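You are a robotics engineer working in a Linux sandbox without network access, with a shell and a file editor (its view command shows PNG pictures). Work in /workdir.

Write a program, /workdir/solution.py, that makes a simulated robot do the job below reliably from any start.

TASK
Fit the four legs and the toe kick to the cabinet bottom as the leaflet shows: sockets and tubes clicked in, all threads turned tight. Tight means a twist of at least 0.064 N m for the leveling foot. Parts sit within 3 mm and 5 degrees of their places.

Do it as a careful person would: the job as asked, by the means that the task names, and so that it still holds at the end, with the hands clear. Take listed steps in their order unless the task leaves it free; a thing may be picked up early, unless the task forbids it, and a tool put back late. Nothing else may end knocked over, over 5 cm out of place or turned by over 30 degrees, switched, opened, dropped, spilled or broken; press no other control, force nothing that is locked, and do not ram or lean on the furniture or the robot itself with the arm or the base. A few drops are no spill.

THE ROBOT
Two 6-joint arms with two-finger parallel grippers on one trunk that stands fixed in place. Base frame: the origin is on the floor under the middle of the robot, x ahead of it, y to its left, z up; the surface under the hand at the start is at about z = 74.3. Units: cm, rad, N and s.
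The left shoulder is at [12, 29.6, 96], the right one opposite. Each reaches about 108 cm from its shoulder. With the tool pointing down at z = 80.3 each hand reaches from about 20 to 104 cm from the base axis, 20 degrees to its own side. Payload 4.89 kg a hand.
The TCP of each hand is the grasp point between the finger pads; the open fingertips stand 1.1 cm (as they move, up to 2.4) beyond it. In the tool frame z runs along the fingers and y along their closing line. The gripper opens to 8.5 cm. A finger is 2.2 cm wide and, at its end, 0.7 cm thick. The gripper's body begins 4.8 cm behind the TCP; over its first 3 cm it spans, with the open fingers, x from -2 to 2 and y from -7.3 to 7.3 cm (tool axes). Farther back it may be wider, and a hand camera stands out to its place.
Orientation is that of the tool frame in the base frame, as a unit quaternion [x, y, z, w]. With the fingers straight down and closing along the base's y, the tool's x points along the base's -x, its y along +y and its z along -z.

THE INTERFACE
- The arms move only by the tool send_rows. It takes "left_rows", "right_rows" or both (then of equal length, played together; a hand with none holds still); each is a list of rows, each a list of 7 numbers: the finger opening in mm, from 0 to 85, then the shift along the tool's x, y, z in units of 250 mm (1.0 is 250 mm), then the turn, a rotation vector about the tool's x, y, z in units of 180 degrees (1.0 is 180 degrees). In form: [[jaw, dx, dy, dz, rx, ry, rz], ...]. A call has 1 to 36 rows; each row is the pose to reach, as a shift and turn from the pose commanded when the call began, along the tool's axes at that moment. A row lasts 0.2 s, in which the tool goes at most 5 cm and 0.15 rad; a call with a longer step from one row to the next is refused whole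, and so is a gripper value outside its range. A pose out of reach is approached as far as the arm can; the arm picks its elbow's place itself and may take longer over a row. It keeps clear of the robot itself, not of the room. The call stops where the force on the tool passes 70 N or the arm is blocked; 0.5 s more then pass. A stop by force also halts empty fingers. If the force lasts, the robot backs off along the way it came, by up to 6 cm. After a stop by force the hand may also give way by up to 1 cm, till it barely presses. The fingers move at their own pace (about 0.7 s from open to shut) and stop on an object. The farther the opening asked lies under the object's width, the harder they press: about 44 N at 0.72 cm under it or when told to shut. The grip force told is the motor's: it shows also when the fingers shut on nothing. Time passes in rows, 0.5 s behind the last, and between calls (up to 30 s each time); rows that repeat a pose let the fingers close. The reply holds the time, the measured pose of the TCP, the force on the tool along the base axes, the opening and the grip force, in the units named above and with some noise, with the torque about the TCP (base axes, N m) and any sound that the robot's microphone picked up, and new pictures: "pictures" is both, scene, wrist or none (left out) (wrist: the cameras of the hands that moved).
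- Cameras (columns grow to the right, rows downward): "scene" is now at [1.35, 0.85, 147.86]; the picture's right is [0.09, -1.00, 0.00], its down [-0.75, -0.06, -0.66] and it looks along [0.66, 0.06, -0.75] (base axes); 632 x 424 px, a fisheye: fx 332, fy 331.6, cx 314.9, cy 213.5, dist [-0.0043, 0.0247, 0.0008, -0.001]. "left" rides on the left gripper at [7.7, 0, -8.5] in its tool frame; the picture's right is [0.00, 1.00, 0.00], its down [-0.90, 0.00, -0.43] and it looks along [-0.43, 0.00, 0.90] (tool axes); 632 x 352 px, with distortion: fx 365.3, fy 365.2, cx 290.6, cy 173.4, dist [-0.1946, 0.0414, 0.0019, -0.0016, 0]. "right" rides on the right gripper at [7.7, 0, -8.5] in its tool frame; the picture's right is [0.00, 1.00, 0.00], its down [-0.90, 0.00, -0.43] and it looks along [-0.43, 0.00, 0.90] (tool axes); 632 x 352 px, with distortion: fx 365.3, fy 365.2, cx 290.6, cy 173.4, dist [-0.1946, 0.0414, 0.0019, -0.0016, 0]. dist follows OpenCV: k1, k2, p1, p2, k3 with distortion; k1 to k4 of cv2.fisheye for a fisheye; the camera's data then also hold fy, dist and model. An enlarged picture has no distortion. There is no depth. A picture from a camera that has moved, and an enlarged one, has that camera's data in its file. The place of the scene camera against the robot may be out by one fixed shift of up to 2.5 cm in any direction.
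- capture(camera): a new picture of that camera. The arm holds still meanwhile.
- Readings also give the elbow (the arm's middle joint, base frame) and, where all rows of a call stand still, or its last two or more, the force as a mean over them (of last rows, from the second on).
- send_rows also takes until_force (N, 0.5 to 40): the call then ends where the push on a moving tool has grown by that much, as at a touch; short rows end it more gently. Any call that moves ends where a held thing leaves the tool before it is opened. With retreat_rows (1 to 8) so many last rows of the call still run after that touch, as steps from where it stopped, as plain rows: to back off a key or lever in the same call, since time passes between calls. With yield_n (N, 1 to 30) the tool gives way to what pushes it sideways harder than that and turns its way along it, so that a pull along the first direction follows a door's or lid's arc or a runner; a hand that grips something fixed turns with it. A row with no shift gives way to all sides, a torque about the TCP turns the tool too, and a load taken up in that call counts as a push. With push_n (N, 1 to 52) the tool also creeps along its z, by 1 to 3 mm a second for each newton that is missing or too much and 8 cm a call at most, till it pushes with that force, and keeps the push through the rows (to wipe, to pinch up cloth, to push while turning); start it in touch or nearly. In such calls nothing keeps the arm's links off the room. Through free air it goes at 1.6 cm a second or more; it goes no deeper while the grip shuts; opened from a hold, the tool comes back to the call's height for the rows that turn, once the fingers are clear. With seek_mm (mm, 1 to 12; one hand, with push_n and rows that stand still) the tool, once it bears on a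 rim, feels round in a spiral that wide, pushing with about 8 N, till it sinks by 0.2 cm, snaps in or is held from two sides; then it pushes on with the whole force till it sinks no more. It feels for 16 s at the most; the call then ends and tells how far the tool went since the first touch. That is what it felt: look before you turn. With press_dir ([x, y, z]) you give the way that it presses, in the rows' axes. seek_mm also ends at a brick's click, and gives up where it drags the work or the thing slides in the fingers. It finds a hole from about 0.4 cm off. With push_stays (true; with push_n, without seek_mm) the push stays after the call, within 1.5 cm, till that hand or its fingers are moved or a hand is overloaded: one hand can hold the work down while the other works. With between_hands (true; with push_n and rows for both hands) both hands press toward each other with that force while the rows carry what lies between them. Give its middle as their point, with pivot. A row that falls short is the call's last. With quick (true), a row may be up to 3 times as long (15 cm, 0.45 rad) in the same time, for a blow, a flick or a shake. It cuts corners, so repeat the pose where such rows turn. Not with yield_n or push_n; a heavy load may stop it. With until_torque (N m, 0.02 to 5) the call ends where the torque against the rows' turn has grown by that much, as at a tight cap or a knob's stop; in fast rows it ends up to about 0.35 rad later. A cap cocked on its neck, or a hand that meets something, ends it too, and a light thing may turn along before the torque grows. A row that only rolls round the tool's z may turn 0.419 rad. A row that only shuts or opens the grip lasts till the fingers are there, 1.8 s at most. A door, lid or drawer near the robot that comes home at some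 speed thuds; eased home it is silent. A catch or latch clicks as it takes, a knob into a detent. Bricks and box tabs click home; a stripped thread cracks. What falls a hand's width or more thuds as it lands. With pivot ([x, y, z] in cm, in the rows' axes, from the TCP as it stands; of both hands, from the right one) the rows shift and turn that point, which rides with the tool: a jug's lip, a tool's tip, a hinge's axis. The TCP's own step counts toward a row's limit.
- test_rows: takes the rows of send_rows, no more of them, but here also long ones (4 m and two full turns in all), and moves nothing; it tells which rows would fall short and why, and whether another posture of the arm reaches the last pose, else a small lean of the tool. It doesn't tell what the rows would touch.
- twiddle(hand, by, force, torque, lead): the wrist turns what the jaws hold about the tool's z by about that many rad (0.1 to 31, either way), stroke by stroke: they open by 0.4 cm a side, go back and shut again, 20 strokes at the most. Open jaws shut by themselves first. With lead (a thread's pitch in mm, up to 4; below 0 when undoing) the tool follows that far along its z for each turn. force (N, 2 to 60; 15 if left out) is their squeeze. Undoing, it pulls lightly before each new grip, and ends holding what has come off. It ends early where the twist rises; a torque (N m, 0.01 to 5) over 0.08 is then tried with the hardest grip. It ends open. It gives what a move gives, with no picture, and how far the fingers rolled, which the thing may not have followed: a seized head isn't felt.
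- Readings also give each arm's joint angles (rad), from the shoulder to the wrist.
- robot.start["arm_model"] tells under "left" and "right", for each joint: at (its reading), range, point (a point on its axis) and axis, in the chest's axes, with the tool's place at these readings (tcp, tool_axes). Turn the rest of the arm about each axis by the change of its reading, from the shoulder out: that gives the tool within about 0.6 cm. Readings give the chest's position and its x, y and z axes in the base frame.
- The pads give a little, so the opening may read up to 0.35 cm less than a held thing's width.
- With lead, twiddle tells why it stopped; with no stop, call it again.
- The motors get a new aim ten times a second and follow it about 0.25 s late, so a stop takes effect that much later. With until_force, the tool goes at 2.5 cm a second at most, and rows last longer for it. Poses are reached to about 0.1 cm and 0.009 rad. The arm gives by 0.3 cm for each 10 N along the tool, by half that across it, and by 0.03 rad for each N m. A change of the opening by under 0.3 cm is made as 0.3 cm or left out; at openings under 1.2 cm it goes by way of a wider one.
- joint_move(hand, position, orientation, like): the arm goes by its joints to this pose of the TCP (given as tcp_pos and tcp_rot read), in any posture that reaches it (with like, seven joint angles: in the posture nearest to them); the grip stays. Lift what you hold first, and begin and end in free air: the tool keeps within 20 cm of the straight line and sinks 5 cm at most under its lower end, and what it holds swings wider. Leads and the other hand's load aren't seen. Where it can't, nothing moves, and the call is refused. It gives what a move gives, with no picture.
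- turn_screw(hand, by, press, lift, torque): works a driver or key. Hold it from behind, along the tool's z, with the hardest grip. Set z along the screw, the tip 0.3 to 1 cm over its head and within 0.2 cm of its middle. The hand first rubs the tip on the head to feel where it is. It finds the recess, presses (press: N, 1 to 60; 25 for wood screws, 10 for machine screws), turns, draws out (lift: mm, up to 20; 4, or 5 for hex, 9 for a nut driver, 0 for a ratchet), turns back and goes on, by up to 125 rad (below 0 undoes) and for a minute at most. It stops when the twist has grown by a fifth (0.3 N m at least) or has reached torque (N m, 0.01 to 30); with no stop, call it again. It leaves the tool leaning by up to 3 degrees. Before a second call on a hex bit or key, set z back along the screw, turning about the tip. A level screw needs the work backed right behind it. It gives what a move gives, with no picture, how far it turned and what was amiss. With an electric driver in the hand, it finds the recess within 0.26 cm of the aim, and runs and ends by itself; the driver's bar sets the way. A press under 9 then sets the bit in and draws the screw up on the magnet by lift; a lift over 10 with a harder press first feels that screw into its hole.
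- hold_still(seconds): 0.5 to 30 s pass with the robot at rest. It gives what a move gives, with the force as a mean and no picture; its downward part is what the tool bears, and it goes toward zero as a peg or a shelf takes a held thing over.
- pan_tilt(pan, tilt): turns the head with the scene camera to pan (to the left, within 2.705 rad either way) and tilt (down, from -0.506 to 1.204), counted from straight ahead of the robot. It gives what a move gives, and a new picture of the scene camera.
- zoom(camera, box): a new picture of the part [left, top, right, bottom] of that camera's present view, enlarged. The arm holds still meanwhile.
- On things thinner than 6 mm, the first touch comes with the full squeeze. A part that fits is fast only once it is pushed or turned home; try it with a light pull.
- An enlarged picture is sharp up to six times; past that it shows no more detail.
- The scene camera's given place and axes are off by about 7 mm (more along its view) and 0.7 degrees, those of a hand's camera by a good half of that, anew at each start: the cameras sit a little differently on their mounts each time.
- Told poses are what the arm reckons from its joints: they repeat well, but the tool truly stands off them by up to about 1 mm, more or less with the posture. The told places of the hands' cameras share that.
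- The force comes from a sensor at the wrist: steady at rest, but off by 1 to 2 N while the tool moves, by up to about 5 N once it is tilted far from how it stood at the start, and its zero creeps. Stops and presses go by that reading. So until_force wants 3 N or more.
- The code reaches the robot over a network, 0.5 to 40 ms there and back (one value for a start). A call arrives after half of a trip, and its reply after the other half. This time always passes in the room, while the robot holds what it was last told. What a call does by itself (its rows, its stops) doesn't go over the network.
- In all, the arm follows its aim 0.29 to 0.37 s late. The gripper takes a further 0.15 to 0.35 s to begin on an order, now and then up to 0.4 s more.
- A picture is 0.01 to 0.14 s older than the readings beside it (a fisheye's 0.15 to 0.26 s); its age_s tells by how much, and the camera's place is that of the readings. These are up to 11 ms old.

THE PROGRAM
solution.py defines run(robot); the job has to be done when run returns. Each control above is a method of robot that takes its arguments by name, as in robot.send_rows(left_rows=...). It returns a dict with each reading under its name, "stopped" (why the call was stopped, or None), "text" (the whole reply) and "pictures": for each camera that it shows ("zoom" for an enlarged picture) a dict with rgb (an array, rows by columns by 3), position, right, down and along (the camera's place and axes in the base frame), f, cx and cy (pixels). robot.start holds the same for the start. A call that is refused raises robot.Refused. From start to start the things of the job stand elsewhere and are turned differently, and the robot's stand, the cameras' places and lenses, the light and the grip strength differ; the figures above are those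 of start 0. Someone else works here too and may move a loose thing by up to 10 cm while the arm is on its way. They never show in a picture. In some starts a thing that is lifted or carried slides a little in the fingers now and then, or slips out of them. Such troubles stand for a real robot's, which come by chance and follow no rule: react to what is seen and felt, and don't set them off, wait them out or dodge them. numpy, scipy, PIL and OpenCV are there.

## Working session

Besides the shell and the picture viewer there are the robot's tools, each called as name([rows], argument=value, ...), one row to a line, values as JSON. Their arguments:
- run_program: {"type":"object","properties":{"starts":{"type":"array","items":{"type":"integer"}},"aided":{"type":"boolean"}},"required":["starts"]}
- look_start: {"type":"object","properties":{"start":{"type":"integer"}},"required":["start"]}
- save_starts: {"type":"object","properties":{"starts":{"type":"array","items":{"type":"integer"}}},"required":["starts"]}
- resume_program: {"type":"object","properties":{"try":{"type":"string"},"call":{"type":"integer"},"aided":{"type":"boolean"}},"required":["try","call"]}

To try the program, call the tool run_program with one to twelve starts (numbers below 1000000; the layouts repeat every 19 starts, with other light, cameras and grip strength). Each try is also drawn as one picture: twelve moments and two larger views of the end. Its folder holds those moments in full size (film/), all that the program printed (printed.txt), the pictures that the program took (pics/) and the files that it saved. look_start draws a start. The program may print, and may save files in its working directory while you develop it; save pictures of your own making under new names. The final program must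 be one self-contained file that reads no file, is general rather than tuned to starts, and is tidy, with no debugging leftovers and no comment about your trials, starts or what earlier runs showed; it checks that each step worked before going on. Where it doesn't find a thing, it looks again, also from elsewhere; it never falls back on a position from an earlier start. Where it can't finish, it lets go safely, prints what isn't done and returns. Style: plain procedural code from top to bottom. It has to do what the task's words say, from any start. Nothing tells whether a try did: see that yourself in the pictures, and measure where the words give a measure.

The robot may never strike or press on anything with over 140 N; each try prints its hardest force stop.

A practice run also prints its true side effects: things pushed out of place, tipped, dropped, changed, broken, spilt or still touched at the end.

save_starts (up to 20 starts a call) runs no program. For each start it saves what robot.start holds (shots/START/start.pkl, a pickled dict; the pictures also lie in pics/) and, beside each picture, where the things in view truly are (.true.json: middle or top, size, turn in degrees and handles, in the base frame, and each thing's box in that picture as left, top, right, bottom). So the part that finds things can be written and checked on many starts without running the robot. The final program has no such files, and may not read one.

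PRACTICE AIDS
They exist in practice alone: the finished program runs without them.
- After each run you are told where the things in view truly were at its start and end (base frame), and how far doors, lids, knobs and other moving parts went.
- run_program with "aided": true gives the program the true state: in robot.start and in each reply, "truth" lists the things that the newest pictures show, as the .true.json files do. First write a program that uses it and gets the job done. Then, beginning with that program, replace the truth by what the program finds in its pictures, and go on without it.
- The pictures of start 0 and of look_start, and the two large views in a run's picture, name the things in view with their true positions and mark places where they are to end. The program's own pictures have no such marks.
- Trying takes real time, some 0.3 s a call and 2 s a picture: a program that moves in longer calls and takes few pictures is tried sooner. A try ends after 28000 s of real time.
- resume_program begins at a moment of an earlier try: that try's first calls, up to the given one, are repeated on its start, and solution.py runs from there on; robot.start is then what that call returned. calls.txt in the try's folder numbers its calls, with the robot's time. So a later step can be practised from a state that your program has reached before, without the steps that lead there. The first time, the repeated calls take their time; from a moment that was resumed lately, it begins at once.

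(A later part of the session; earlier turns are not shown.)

```bash
cd /workdir && ls && wc -l src/*.py && cat src/p1.py
```

```text
base0.py
cal0.py
cal1.py
dev.py
e1.py
e2.py
e3.py
e4.py
e5.py
e6.py
e7.py
mont.py
pics
runs
shots
solution.py
src
start0
t1.py
t2.py
t3.py
t4.py
t5.py
t6.py
tmp
v1.py
v2.py
v3.py
  192 src/p1.py
  412 src/p2.py
  271 src/p3.py
  875 total
"""Fit four legs and the toe kick to the cabinet bottom, in the leaflet's order.

Units are cm, rad and N. A pose is a 4 x 4 matrix in the base frame.
"""
import itertools
import math

import cv2
import numpy as np
from scipy.optimize import least_squares
from scipy.spatial.transform import Rotation

PI = math.pi
X, Y, Z = np.eye(3)
HANDS = ("left", "right")
SIDE = {"left": 1, "right": -1}


class Failed(Exception):
    """A step did not work."""


# ---------------------------------------------------------------- poses

def turn(axis, angle):
    """Rotation matrix about a unit axis; one for each angle if several are given."""
    return Rotation.from_rotvec(np.multiply.outer(angle, axis)).as_matrix()


def pose(position=(0, 0, 0), rotation=np.eye(3)):
    position, rotation = np.asarray(position, float), np.asarray(rotation, float)
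    result = np.zeros(np.broadcast_shapes(position.shape[:-1], rotation.shape[:-2]) + (4, 4))
    result[..., :3, :3], result[..., :3, 3], result[..., 3, 3] = rotation, position, 1
    return result


def inverse(frame):
    return np.linalg.inv(frame)


def apply(frame, points):
    return np.asarray(points, float) @ frame[:3, :3].T + frame[:3, 3]


def shifted(frame, shift):
    return pose(frame[..., :3, 3] + shift, frame[..., :3, :3])


def turned(frame, rotation, point):
    """The frame turned about a point of the base frame."""
    return pose(point - rotation @ point, rotation) @ frame


def rotation_vector(rotation):
    return Rotation.from_matrix(rotation).as_rotvec()


def yaw_of(frame):
    return math.atan2(frame[1, 0], frame[0, 0])


def wrapped(angle, period=2 * PI):
    return (angle + period / 2) % period - period / 2


def length(vector):
    return np.linalg.norm(vector, axis=-1)


def unit(vector):
    return vector / np.maximum(length(vector), 1e-9)[..., None]


def circle_angles(count):
    return np.arange(count) * 2 * PI / count


def levelling(up):
    """The shortest rotation that brings a direction onto the vertical."""
    axis = np.cross(up, Z)
    return turn(unit(axis) if length(axis) > 1e-6 else Y, math.atan2(length(axis), up[2]))


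# ---------------------------------------------------------------- the parts

def cylinder(radius, *levels, at=(0, 0), sides=32):
    return np.array([[at[0] + radius * math.cos(a), at[1] + radius * math.sin(a), z]
                     for z in levels for a in circle_angles(sides)])


def block(xs, ys, zs):
    return np.array(list(itertools.product(xs, ys, zs)), float)


def rounded(points, radius):
    directions = unit(np.array([d for d in itertools.product((-1, 0, 1), repeat=3) if any(d)], float))
    return (points[:, None] + radius * directions).reshape(-1, 3)


def leaning(degrees):
    return np.array([math.sin(math.radians(degrees)), 0, math.cos(math.radians(degrees))])


# The panel's frame lies in the middle of its top, with x pointing away from FRONT.
LEGS = [(9.2, -9.8), (9.2, 9.8), (-5.2, -9.8), (-5.2, 9.8)]
FRONT_LEGS = LEGS[2:]
PEGS = list(itertools.product((-1.6, 1.6), repeat=2))
HOLES = np.array([[x + a, y + b, 0] for x, y in LEGS for a, b in PEGS])
HOLDER_HOLES = list(itertools.product((-4.1, 4.1), repeat=2))
PANEL_HEIGHT = 2.1
HOLDER_HEIGHT = 2.5
BOARD_AHEAD = 4.63

# Weights of red, green and blue by which a surface stands out from what lies around it.
DARK, PALE, BLUE = (-1.2, 0, 1), (-1, 0, 1.2), (-1, 0, 1)
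BRIGHT, DIM = (0.5, 0.5, 0), (-0.5, -0.5, 0)

# Each shape is a set of convex pieces with its origin at the bottom of its axis.
SHAPE = {
    "socket": [rounded(block((-2.45, 2.45), (-2.45, 2.45), (1.15, 1.35)), 0.25),
               np.vstack([cylinder(2.0, 1.6, 3.4), cylinder(1.9, 3.5)])]
    + [cylinder(0.37, 0, 0.9, at=peg, sides=8) for peg in PEGS],
    "tube": [cylinder(1.7, 1.8, 8.6), cylinder(1.3, 0, 1.8)],
    "clip": [cylinder(2.15, 0, 1.8), block((-3.4, -2.1), (-0.25, 0.25), (0, 1.5)),
             np.vstack([block((-3.75, -3.4), (-0.8, 0.8), (0, 1.5)), block((-3.75, -3.4), (-0.25, 0.25), [2.3])])],
    "foot": [np.vstack([cylinder(2.52, 2.1, 3.3), cylinder(2.37, 3.45)]),
             np.vstack([cylinder(0.9, 0.2, 2.1), cylinder(0.7, 0)])],
    "board": [block((-0.6, 0.6), (-14, 14), (0, 10))],
    "panel": [block((-14, 14), (-15, 15), [0])],
    "holder": [block((-6, 6), (-6, 6), [0])],
}
VERTICES = {kind: np.vstack(pieces) for kind, pieces in SHAPE.items()}
MIDDLE = {kind: (points.min(0) + points.max(0)) / 2 * Z for kind, points in VERTICES.items()}
BRACKETS = [block((0.6, 1.6), (y - 1.3, y + 1.3), (2.2, 4.9)) for y in (-9.8, 9.8)]

# Outlines to look for: pieces, their colour, and the direction they must be seen from.
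OUTLINES = {
    "socket": [(SHAPE["socket"], DARK, None), ([cylinder(1.33, 3.33)], DIM, Z)],
    "tube": [(SHAPE["tube"], DARK, None)],
    "clip": [(SHAPE["clip"], BLUE, None)],
    "foot": [(SHAPE["foot"], PALE, None), ([cylinder(1.9, 3.45)], DIM, Z), ([cylinder(1.2, 3.45)], BRIGHT, Z)],
    "board": [([block((-0.6, 0.6), (-14, 14), [10])], BRIGHT, Z)],
    "panel": [(SHAPE["panel"], BRIGHT, Z), ([cylinder(0.4, 0, at=hole, sides=12) for hole in HOLES], DIM, Z)],
    "holder": [(SHAPE["holder"], BRIGHT, Z), ([cylinder(1.0, 0, at=hole) for hole in HOLDER_HOLES], DIM, Z)],
}

# The ways a part can lie: its direction that then points up, the number and range of its
# headings, and a handicap for the ways that are unusual.
RESTS = {
    "socket": [(Z, 6, PI / 2, 0), (-Z, 6, PI / 2, 0.08), (leaning(110), 16, 2 * PI, 0.08)],
    "tube": [(X, 24, 2 * PI, 0), (Z, 1, 0, 0.1), (-Z, 1, 0, 0.1)],
    "clip": [(Z, 24, 2 * PI, 0), (leaning(175), 24, 2 * PI, 0.05), (Y, 16, 2 * PI, 0.08)],
    "foot": [(Z, 1, 0, 0), (leaning(25), 12, 2 * PI, 0.05), (leaning(49), 16, 2 * PI, 0), (X, 16, 2 * PI, 0),
             (-Z, 1, 0, 0.1)],
}
PARTS = ("socket", "tube", "clip", "foot")

# Height of a fitted part's origin over the panel.
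SEATED = {"socket": -0.9, "tube": 0.8, "clip": 2.6, "foot": 7.45}
# The same where it first meets the part that takes it.
MOUTH = {"socket": 0.0, "tube": 2.6, "clip": 9.4, "foot": 9.4}


def middle_of(kind, frame):
    return apply(frame, MIDDLE[kind])


def resting(kind, rotation, point, level):
    """The pose of a thing that lies on a level with its middle over a point."""
    position = np.array([point[0], point[1], 0]) - rotation @ MIDDLE[kind]
    position[2] = level - (VERTICES[kind] @ rotation[2]).min()
    return pose(position, rotation)


def fingertip(width):
    """How far the fingertips stand beyond the TCP at an opening."""
    return 1.07 + 0.95 * (math.sqrt(5.715 ** 2 - (width / 2 - 0.49) ** 2) - 4.304)


def finger_pieces(width):
    """Both fingers as convex pieces in the tool frame."""
    tip, half = fingertip(width), width / 2
    finger = [np.vstack([block((-1.1, 1.1), (half, half + 0.7), [tip]),
                         block((-1.1, 1.1), (half, half + 1.3), (tip - 1.8, tip - 3.8))]),
              np.vstack([block((-1.4, 1.4), (half, half + 1.4), [tip - 3.8]),
                         block((-1.8, 1.8), (half + 0.3, half + 3.0), [tip - 5.8])])]
    return [piece * [1, side, 1] for piece in finger for side in (-1, 1)]


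# ---------------------------------------------------------------- what is known

state = {}
```

```bash
cd /workdir && cat src/p2.py
```

```text
# ---------------------------------------------------------------- pictures

def camera_pose(view):
    return pose(view["position"], np.array([view["right"], view["down"], view["along"]]).T)


def make_picture(view, camera, mount=np.eye(4)):
    """An undistorted picture with its corrected camera pose; mount corrects the told one."""
    rgb = cv2.GaussianBlur(view["rgb"].astype(np.float32), (0, 0), 0.7)
    told = camera_pose(view)
    return {"camera": camera, "rgb": rgb, "told": told, "pose": told @ mount, "f": view["f"],
            "centre": np.array([view["cx"], view["cy"]]), "tone": np.log(rgb + 10),
            "hidden": np.zeros(rgb.shape[:2], bool)}


def project(picture, points):
    local = apply(inverse(picture["pose"]), points)
    return local[..., :2] / np.maximum(local[..., 2:], 0.5) * picture["f"] + picture["centre"]


def depth_of(picture, points):
    return (points - picture["pose"][:3, 3]) @ picture["pose"][:3, 2]


def on_level(picture, pixels, level):
    """Where the rays through pixels meet a horizontal plane."""
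    flat = (np.asarray(pixels, float) - picture["centre"]) / picture["f"]
    rays = flat @ picture["pose"][:3, :2].T + picture["pose"][:3, 2]
    eye = picture["pose"][:3, 3]
    return eye + rays * ((level - eye[2]) / np.minimum(rays[..., 2:], -1e-3))


def sample(image, pixels, outside=0):
    pixels = np.atleast_2d(pixels).astype(np.float32)
    grid = pixels.reshape(len(pixels), -1, 2)
    values = cv2.remap(image.astype(np.float32), grid, None, cv2.INTER_LINEAR, borderValue=outside)
    return values.reshape(pixels.shape[:-1])


def drawn(outlines, shape):
    mask = np.zeros(shape, np.uint8)
    for pixels in outlines:
        cv2.fillConvexPoly(mask, cv2.convexHull(np.round(pixels * 8).astype(np.int32)), 1, shift=3)
    return mask


def silhouette(picture, pieces, frame):
    return drawn([project(picture, apply(frame, piece)) for piece in pieces], picture["hidden"].shape)


def round_kernel(radius):
    size = 2 * int(max(round(radius), 1)) + 1
    return cv2.getStructuringElement(cv2.MORPH_ELLIPSE, (size, size))


def hide(picture, pieces, frame, margin=0.15):
    """The same picture with a known thing in the foreground masked."""
    scale = picture["f"] / max(depth_of(picture, frame[:3, 3]), 8)
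    mask = cv2.dilate(silhouette(picture, pieces, frame), round_kernel(margin * scale))
    return dict(picture, hidden=picture["hidden"] | (mask > 0))


def colour_masks(picture):
    """Grey, blue and light wooden areas, told apart from the prevailing wood colour."""
    if "masks" not in picture:
        red, green, blue = np.moveaxis(np.log(cv2.GaussianBlur(picture["rgb"], (0, 0), 1.0) + 6), 2, 0)
        free = ~picture["hidden"]
        cold, verdant = blue - red, green - (red + blue) / 2
        cold, verdant = cold - np.percentile(cold[free], 35), verdant - np.median(verdant[free])
        wood = (cold < 0.14) & free
        light = np.exp(green - np.percentile(green[wood], 30))
        picture["masks"] = {"grey": (cold > 0.15) & (cold < 0.65) & (verdant < 0.1),
                            "blue": (cold > 0.6) & (verdant < 0.15), "light": light}
    return picture["masks"]


# ---------------------------------------------------------------- fitting outlines

def outline_samples(picture, pieces, frame):
    """Points on the visible outline of convex pieces, their pixels and outward directions."""
    points, steps = [], []
    for piece in pieces:
        corners = apply(frame, piece)
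        order = cv2.convexHull(project(picture, corners).astype(np.float32), returnPoints=False).ravel()
        ring = corners[np.append(order, order[0])]
        run = np.append(0, np.cumsum(length(np.diff(ring, axis=0))))
        spacing = max(0.2, run[-1] / 160)
        marks = np.arange(spacing / 2, run[-1], spacing)
        edge = np.searchsorted(run, marks) - 1
        step = unit(ring[edge + 1] - ring[edge])
        points.append(ring[edge] + step * (marks - run[edge])[:, None])
        steps.append(step)
    points, steps = np.vstack(points), np.vstack(steps)
    pixels = project(picture, points)
    outward = unit(project(picture, points + 0.05 * steps) - pixels)[:, ::-1] * [1, -1]
    own = silhouette(picture, pieces, frame)
    keep = (depth_of(picture, points) > 4) & (sample(own, pixels + 2 * outward) < 0.5)
    for side in (-4, 0, 4):
        keep &= sample(picture["hidden"], pixels + side * outward, outside=1) < 0.01
    return points[keep], pixels[keep], outward[keep]


def edge_matches(picture, outline, frame, search):
    """For each outline point, the plane through the camera and the edge found near it."""
    pieces, colour, facing = outline
    eye = picture["pose"][:3, 3]
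    if facing is not None and unit(eye - apply(frame, pieces[0].mean(0))) @ frame[:3, :3] @ facing < 0.25:
        return None
    points, pixels, outward = outline_samples(picture, pieces, frame)
    if len(points) < 3:
        return None
    scale = picture["f"] / depth_of(picture, points)
    reach = np.maximum(search * scale, 3)[:, None]
    offsets = np.arange(-int(reach.max()) - 2, int(reach.max()) + 3)
    probes = pixels[:, None] + offsets[:, None] * outward[:, None]
    profile = sample(picture["tone"] @ np.float32(colour), probes, outside=np.nan)
    profile[sample(picture["hidden"], probes) > 0] = np.nan
    fall = np.nan_to_num(profile[:, :-2] - profile[:, 2:]).clip(0)
    offsets = offsets[1:-1]
    best = (fall * np.exp(-0.7 * (offsets / reach) ** 2) * (abs(offsets) <= reach)).argmax(1).clip(1, len(offsets) - 2)
    before, peak, after = (fall[np.arange(len(points)), best + k] for k in (-1, 0, 1))
    offset = offsets[best] + (0.5 * (after - before) / np.maximum(2 * peak - before - after, 1e-3)).clip(-1, 1)
    tangent = ((pixels + offset[:, None] * outward - picture["centre"]) * outward).sum(1) / picture["f"]
    normals = unit(np.c_[outward, -tangent]) @ picture["pose"][:3, :3].T
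    gaps = ((eye - points) * normals).sum(1)
    trust = ((peak - 0.02) / 0.06).clip(0, 1) * (peak / np.percentile(peak + 1e-3, 60)).clip(0, 1)
    return np.c_[points, normals, gaps, trust, (peak > 0.04) & (abs(offset) < np.maximum(0.07 * scale, 1))]


def fit(outlines, frame, pictures, spread, pivot, search=0.6, axes=np.eye(3)):
    """Move a pose till its outlines lie on edges; also gives the share of points that do.

    spread holds how far the pose may be off: three shifts and three turns about the axes.
    """
    stiffness = np.diag(1 / np.square(spread))
    moved = np.zeros(6)
    while True:
        matches = [edge_matches(picture, outline, frame, search) for picture in pictures for outline in outlines]
        matches = [match for match in matches if match is not None]
        if sum(map(len, matches)) < 15:
            return frame, 0.0
        points, normals, gaps, trust, hits = np.split(np.vstack(matches), [3, 6, 7, 8], axis=1)
        if search < 0.1:
            return frame, float(hits.mean())
        gaps, trust, step = gaps.ravel(), trust.ravel(), np.zeros(6)
        slopes = np.hstack([normals @ axes, np.cross(points - pivot, normals) @ axes])
        for softness in (0.5, 0.3, 0.2):
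            weights = trust / (1 + ((gaps - slopes @ step) / (softness * search)) ** 2) / 0.06 ** 2
            step = np.linalg.solve(slopes.T * weights @ slopes + stiffness, slopes.T @ (weights * gaps) - stiffness @ moved)
        frame = shifted(turned(frame, Rotation.from_rotvec(axes @ step[3:]).as_matrix(), pivot), axes @ step[:3])
        pivot, moved, search = pivot + axes @ step[:3], moved + step, search * 0.72


def fit_part(kind, frame, picture, rise=0.02, lean=0.005, search=0.6):
    """Refine a part's pose; rise and lean tell how far it may leave its level."""
    return fit(OUTLINES[kind], frame, [picture], [1, 1, rise, lean, lean, 0.5], middle_of(kind, frame), search)


# ---------------------------------------------------------------- finding things

def guesses(picture, kind, evidence, point, level, stray):
    """For each way a thing can lie, the poses near a point whose shape covers the evidence best.

    The evidence is 1 where a pixel has the thing's colour, -1 where not and 0 where it is hidden.
    """
    size = length(VERTICES[kind] - MIDDLE[kind]).max()
    scale = picture["f"] / depth_of(picture, point)
    inner, step = 26, size * scale / 18
    outer = inner + int(stray * scale / step) + 1
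    pixel = project(picture, point)
    grid = np.stack(np.meshgrid(*[np.arange(-outer, outer + 1)] * 2), -1)
    patch = sample(evidence, pixel + grid * step)
    found = []
    for up, count, period, rarity in RESTS[kind]:
        scored = []
        for heading in np.arange(count) * period / count:
            frame = resting(kind, turn(Z, heading) @ levelling(up), point, level)
            middle = middle_of(kind, frame)
            shape = drawn([(project(picture, apply(frame, piece)) - project(picture, middle)) / step + inner
                           for piece in SHAPE[kind]], (2 * inner + 1,) * 2).astype(np.float32)
            rim = cv2.dilate(shape, round_kernel(2)) - shape
            scores = cv2.matchTemplate(patch, 0.6 * shape / shape.sum() - 0.4 * rim / rim.sum(), cv2.TM_CCORR)
            _, score, _, corner = cv2.minMaxLoc(scores)
            place = on_level(picture, pixel + (np.array(corner) + inner - outer) * step, middle[2])
            scored.append((score, rarity, kind, shifted(frame, place - middle)))
        found += sorted(scored, key=lambda guess: -guess[0])[:3]
    return found


def filled(mask, largest):
    """The mask with its holes closed, up to an area."""
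    mask = mask.astype(np.uint8)
    for contour in cv2.findContours(mask, cv2.RETR_LIST, cv2.CHAIN_APPROX_SIMPLE)[0]:
        if cv2.contourArea(contour) < largest:
            cv2.drawContours(mask, [contour], 0, 1, -1)
    return mask > 0


def share_in_sight(picture, kind, frame):
    shape = silhouette(picture, SHAPE[kind], frame) > 0
    framed = sample(np.ones_like(shape), project(picture, apply(frame, VERTICES[kind]))) > 0
    return framed.mean() * (1 - picture["hidden"][shape].mean()) if shape.any() else 0.0


def cover(picture, kind, frame, evidence):
    """How much of a silhouette has the right colour, and how much of its surroundings has not."""
    shape = silhouette(picture, SHAPE[kind], frame)
    scale = picture["f"] / depth_of(picture, middle_of(kind, frame))
    rim = cv2.dilate(shape, round_kernel(0.6 * scale)) > cv2.dilate(shape, round_kernel(0.15 * scale))
    inside, around = evidence[shape > 0], evidence[rim]
    return (inside > 0).sum() / max((inside != 0).sum(), 1), (around < 0).sum() / max((around != 0).sum(), 1)


def part_evidence(picture, colour):
    scale = picture["f"] / (picture["pose"][2, 3] - state["table"])
    mask = filled(colour_masks(picture)[colour] & ~picture["hidden"], 12 * scale ** 2)
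    return np.where(picture["hidden"], 0, 2 * mask - 1).astype(np.float32)


def find_parts(picture):
    """All loose parts that a picture shows on the table around the panel."""
    ground = on_level(picture, np.stack(np.indices(picture["hidden"].shape)[::-1], -1), state["table"] + 1.7)
    scales = picture["f"] / depth_of(picture, ground)
    region = within_work_area(ground) & ~drawn([project(picture, wall) for wall in state["walls"]], scales.shape).astype(bool)
    found = []
    for colour in ("blue", "grey"):
        evidence = part_evidence(picture, colour)
        untried = (evidence > 0) & region
        for _ in range(20):
            thickness = cv2.distanceTransform(np.pad(untried, 1).astype(np.uint8), cv2.DIST_L2, 3)[1:-1, 1:-1] / scales
            seed = np.unravel_index(thickness.argmax(), thickness.shape)
            if thickness[seed] < 0.75:
                break
            core = length(ground - ground[seed]) < thickness[seed] + 0.5
            light = np.percentile(colour_masks(picture)["light"][core & untried], 85)
            kinds = ["clip"] if colour == "blue" else ["foot"] * int(light > 0.95) + ["socket", "tube"] * int(light < 1.2)
            part = best_part(picture, kinds, evidence, seed[::-1])
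            untried &= ~core
            if part:
                found.append(part)
                taken = cv2.dilate(silhouette(picture, SHAPE[part["kind"]], part["pose"]), round_kernel(0.1 * scales[seed])) > 0
                untried &= ~taken
                evidence[taken] = 0
    return found


def within_work_area(points):
    offset = points - state["panel"][:3, 3]
    return (offset[..., 0] > -23) & (offset[..., 0] < 42) & (abs(offset[..., 1]) < 64)


def levels_near(point):
    """The heights at which a part may lie near a point."""
    x, y, _ = abs(apply(inverse(state["panel"]), point))
    levels = [state["table"]] * int(x > 12 or y > 13) + [state["table"] + PANEL_HEIGHT] * int(x < 15 and y < 16)
    if state["holder"] is not None and abs(apply(inverse(state["holder"]), point)[:2]).max() < 7:
        levels += [state["table"] + HOLDER_HEIGHT - 1.5, state["table"] + HOLDER_HEIGHT]
    return levels


def best_part(picture, kinds, evidence, pixel):
    """The part, if any, that explains the coloured area around a pixel."""
    candidates = []
    for level in levels_near(on_level(picture, pixel, state["table"] + 3)):
        point = on_level(picture, pixel, level + 1.7)
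        for kind in kinds:
            candidates += guesses(picture, kind, evidence, point, level, 3.5 if kind == "tube" else 2)

    def rated(kind, rarity, frame, edges):
        inside, around = cover(picture, kind, frame, evidence)
        return {"kind": kind, "pose": frame, "rarity": rarity, "sight": share_in_sight(picture, kind, frame),
                "score": (0.6 * edges + 0.4 * around) * inside - rarity if around > 0.55 else 0}

    candidates = sorted((guess for guess in candidates if guess[0] > 0.3), key=lambda guess: guess[1] - guess[0])
    parts = [rated(kind, rarity, *fit_part(kind, frame, picture)) for _, rarity, kind, frame in candidates[:8]]
    if not parts:
        return None
    best = max(parts, key=lambda part: part["score"])
    rise = 0.5 if depth_of(picture, best["pose"][:3, 3]) < 35 else 0.1
    loose = rated(best["kind"], best["rarity"] + 0.04, *fit_part(best["kind"], best["pose"], picture, rise, 0.3))
    best = max(best, loose, key=lambda part: part["score"])
    return best if best["score"] > 0.42 and best["sight"] > 0.4 else None


def find_walls(picture):
    """The leaflet and labelled cartons: large grey faces, each with a block of room behind it."""
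    scale = picture["f"] / depth_of(picture, state["panel"][:3, 3] + 25 * X)
    faces = filled(colour_masks(picture)["grey"], 150 * scale ** 2).astype(np.uint8)
    faces = cv2.morphologyEx(faces, cv2.MORPH_OPEN, np.ones((int(3 * scale), int(11 * scale))))
    eye, walls = picture["pose"][:3, 3], []
    for contour in cv2.findContours(faces, cv2.RETR_EXTERNAL, cv2.CHAIN_APPROX_SIMPLE)[0]:
        corners = cv2.approxPolyDP(cv2.convexHull(contour), 1.2 * scale, True)[:, 0].astype(float)
        steps = np.roll(corners, -1, 0) - corners
        bottom = steps[:, 0].argmin()
        left, right = on_level(picture, [corners[bottom] + steps[bottom], corners[bottom]], state["table"])
        middle, along = (left + right) / 2, unit(right - left)
        behind = np.cross(Z, along)
        if not within_work_area(middle - 8 * X) or length(right - left) < 10 or behind[0] < 0.7:
            continue
        crest = on_level(picture, corners[corners[:, 1].argmin()], state["table"])
        height = (eye[2] - state["table"]) * (1 - (middle - eye) @ behind / ((crest - eye) @ behind))
        rim = 2 if height < 15 else 0
        half = length(right - left) / 2 + 1 + rim
        walls.append(middle + block((-half, half), (-rim, 18), (0, height + 1 + 2 * rim)) @ np.array([along, behind, Z]))
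    return walls


def flat_guesses(picture, kind, level, around, radius, cell=0.3):
    """Poses, best first, at which the picture shows the bright top of a panel, holder or board."""
    top = OUTLINES[kind][0][0][0]
    half_x, half_y = np.round(top.max(0)[:2] / cell).astype(int)
    count = int(radius / cell) + max(half_x, half_y)
    grid = np.stack([*np.meshgrid(*[np.arange(-count, count + 1) * cell] * 2), np.zeros((2 * count + 1,) * 2)], -1)
    near = length(grid) < radius
    brightness = np.where(picture["hidden"], np.nan, picture["tone"] @ np.float32(BRIGHT))
    found = []
    for heading in np.arange(0, PI, 0.05):
        frame = pose([around[0], around[1], level], turn(Z, heading))
        plan = sample(brightness, project(picture, apply(frame, grid)), outside=np.nan)
        score = 0
        for axis, half, span in ((1, half_x, half_y), (0, half_y, half_x)):
            rise = np.nan_to_num(np.roll(plan, -1, axis) - np.roll(plan, 1, axis))
            across, along = ((1, 3), (1, 2 * span + 1)) if axis else ((3, 1), (2 * span + 1, 1))
            for side in (-1, 1):
                edge = (-side * rise / (0.08 if kind == "board" else 0.25)).clip(-1, 1)
                edge = cv2.dilate(edge, np.ones(across)) if half > 5 else edge
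                score = score + np.roll(cv2.blur(edge, along), -side * half, axis) * span / (2 * half_x + 2 * half_y)
        score = np.where(near, score, 0)
        for _ in range(3):
            peak = np.unravel_index(score.argmax(), score.shape)
            found.append((score[peak], frame @ pose(grid[peak] - top[0, 2] * Z)))
            score[length(grid - grid[peak]) < 4] = 0
    distinct = []
    for _, frame in sorted(found, key=lambda guess: -guess[0]):
        if all(length(frame[:3, 3] - other[:3, 3]) > 4 for other in distinct):
            distinct.append(frame)
    return distinct[:4]


def fit_flat(outlines, frame, picture, search=0.6, rise=0.01):
    return fit(outlines, frame, [picture], [2, 2, rise, 1e-4, 1e-4, 0.1], frame[:3, 3], search)


def share_on_edges(outlines, frame, picture):
    return fit(outlines, frame, [picture], [1] * 6, frame[:3, 3], 0.09)[1]


def find_flat(picture, kind, outlines, level, around, radius, rise=0.01):
    """The panel, holder or board near a point; None if it is not seen."""
    best, best_share = None, 0.4
    for guess in flat_guesses(picture, kind, level, around, radius):
        for half_turns in (0, 1):
            frame, _ = fit_flat(outlines, guess @ pose(rotation=turn(Z, half_turns * PI)), picture, 0.9, rise)
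            share = min(share_on_edges(some, frame, picture) for some in (outlines[:1], outlines[1:] or outlines))
            if share > best_share:
                best, best_share = frame, share
    return best


def hole_spots(picture, panel):
    """Pixels of the middles of small dark spots."""
    radius = 0.4 * picture["f"] / depth_of(picture, panel[:3, 3])
    red = picture["rgb"][..., 0]
    shade = red / np.maximum(cv2.GaussianBlur(cv2.morphologyEx(red, cv2.MORPH_CLOSE, round_kernel(2.5 * radius)), (0, 0), 3), 1)
    count, labels, boxes, _ = cv2.connectedComponentsWithStats((shade < 0.72).astype(np.uint8))
    spots = []
    for label in range(1, count):
        _, _, width, height, area = boxes[label]
        if 0.25 < area / (PI * radius ** 2) < 3 and area > 0.55 * width * height:
            rows, columns = np.nonzero(cv2.dilate((labels == label).astype(np.uint8), np.ones((3, 3))))
            if not picture["hidden"][rows, columns].any() and 0 < rows.min() and rows.max() < len(red) - 1:
                spots.append(np.average([columns, rows], 1, ((0.9 - shade[rows, columns]) / 0.35).clip(1e-3, 1)))
    return np.reshape(spots, (-1, 2))


def matched_holes(picture, panel):
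    """The panel's holes that a picture shows, and their pixels."""
    spots = hole_spots(picture, panel)
    gaps = on_level(picture, spots, panel[2, 3])[:, None] - apply(panel, HOLES)
    shifts = gaps[length(gaps) < 7]
    if len(shifts) == 0:
        return HOLES[:0], spots[:0]
    shift = max(shifts, key=lambda shift: (1 - length(gaps - shift).min(0) / 1.2).clip(0).sum())
    spot, hole = np.nonzero(length(gaps - shift) < 0.9)
    return HOLES[hole], spots[spot]


def calibrate(pictures, panel, panel_spread, mount_spread):
    """A camera's true mount and the panel's pose, from the holes in several pictures."""
    matches = [(picture, *matched_holes(picture, panel)) for picture in pictures]
    matches = [match for match in matches if len(match[1]) > 8]
    if len(matches) < 0.6 * len(pictures):
        raise Failed("too few of the panel's holes are in sight")

    def unpack(values):
        mount = pose(values[:3], Rotation.from_rotvec(values[3:6]).as_matrix())
        return mount, shifted(panel, values[6:9]) @ pose(rotation=turn(Z, values[9]))

    def misses(values):
        mount, frame = unpack(values)
        return np.concatenate([(project(dict(picture, pose=picture["told"] @ mount), apply(frame, holes)) - spots).ravel()
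                               for picture, holes, spots in matches])

    spread = np.concatenate([mount_spread, panel_spread])
    values = np.zeros(10)
    for loss in ("linear", "soft_l1"):
        values = least_squares(lambda values: np.append(misses(values) / 0.4, values / spread), values, loss=loss).x
    if np.median(abs(misses(values))) > 0.6:
        raise Failed("the panel's holes don't agree between the pictures")
    return unpack(values)
```

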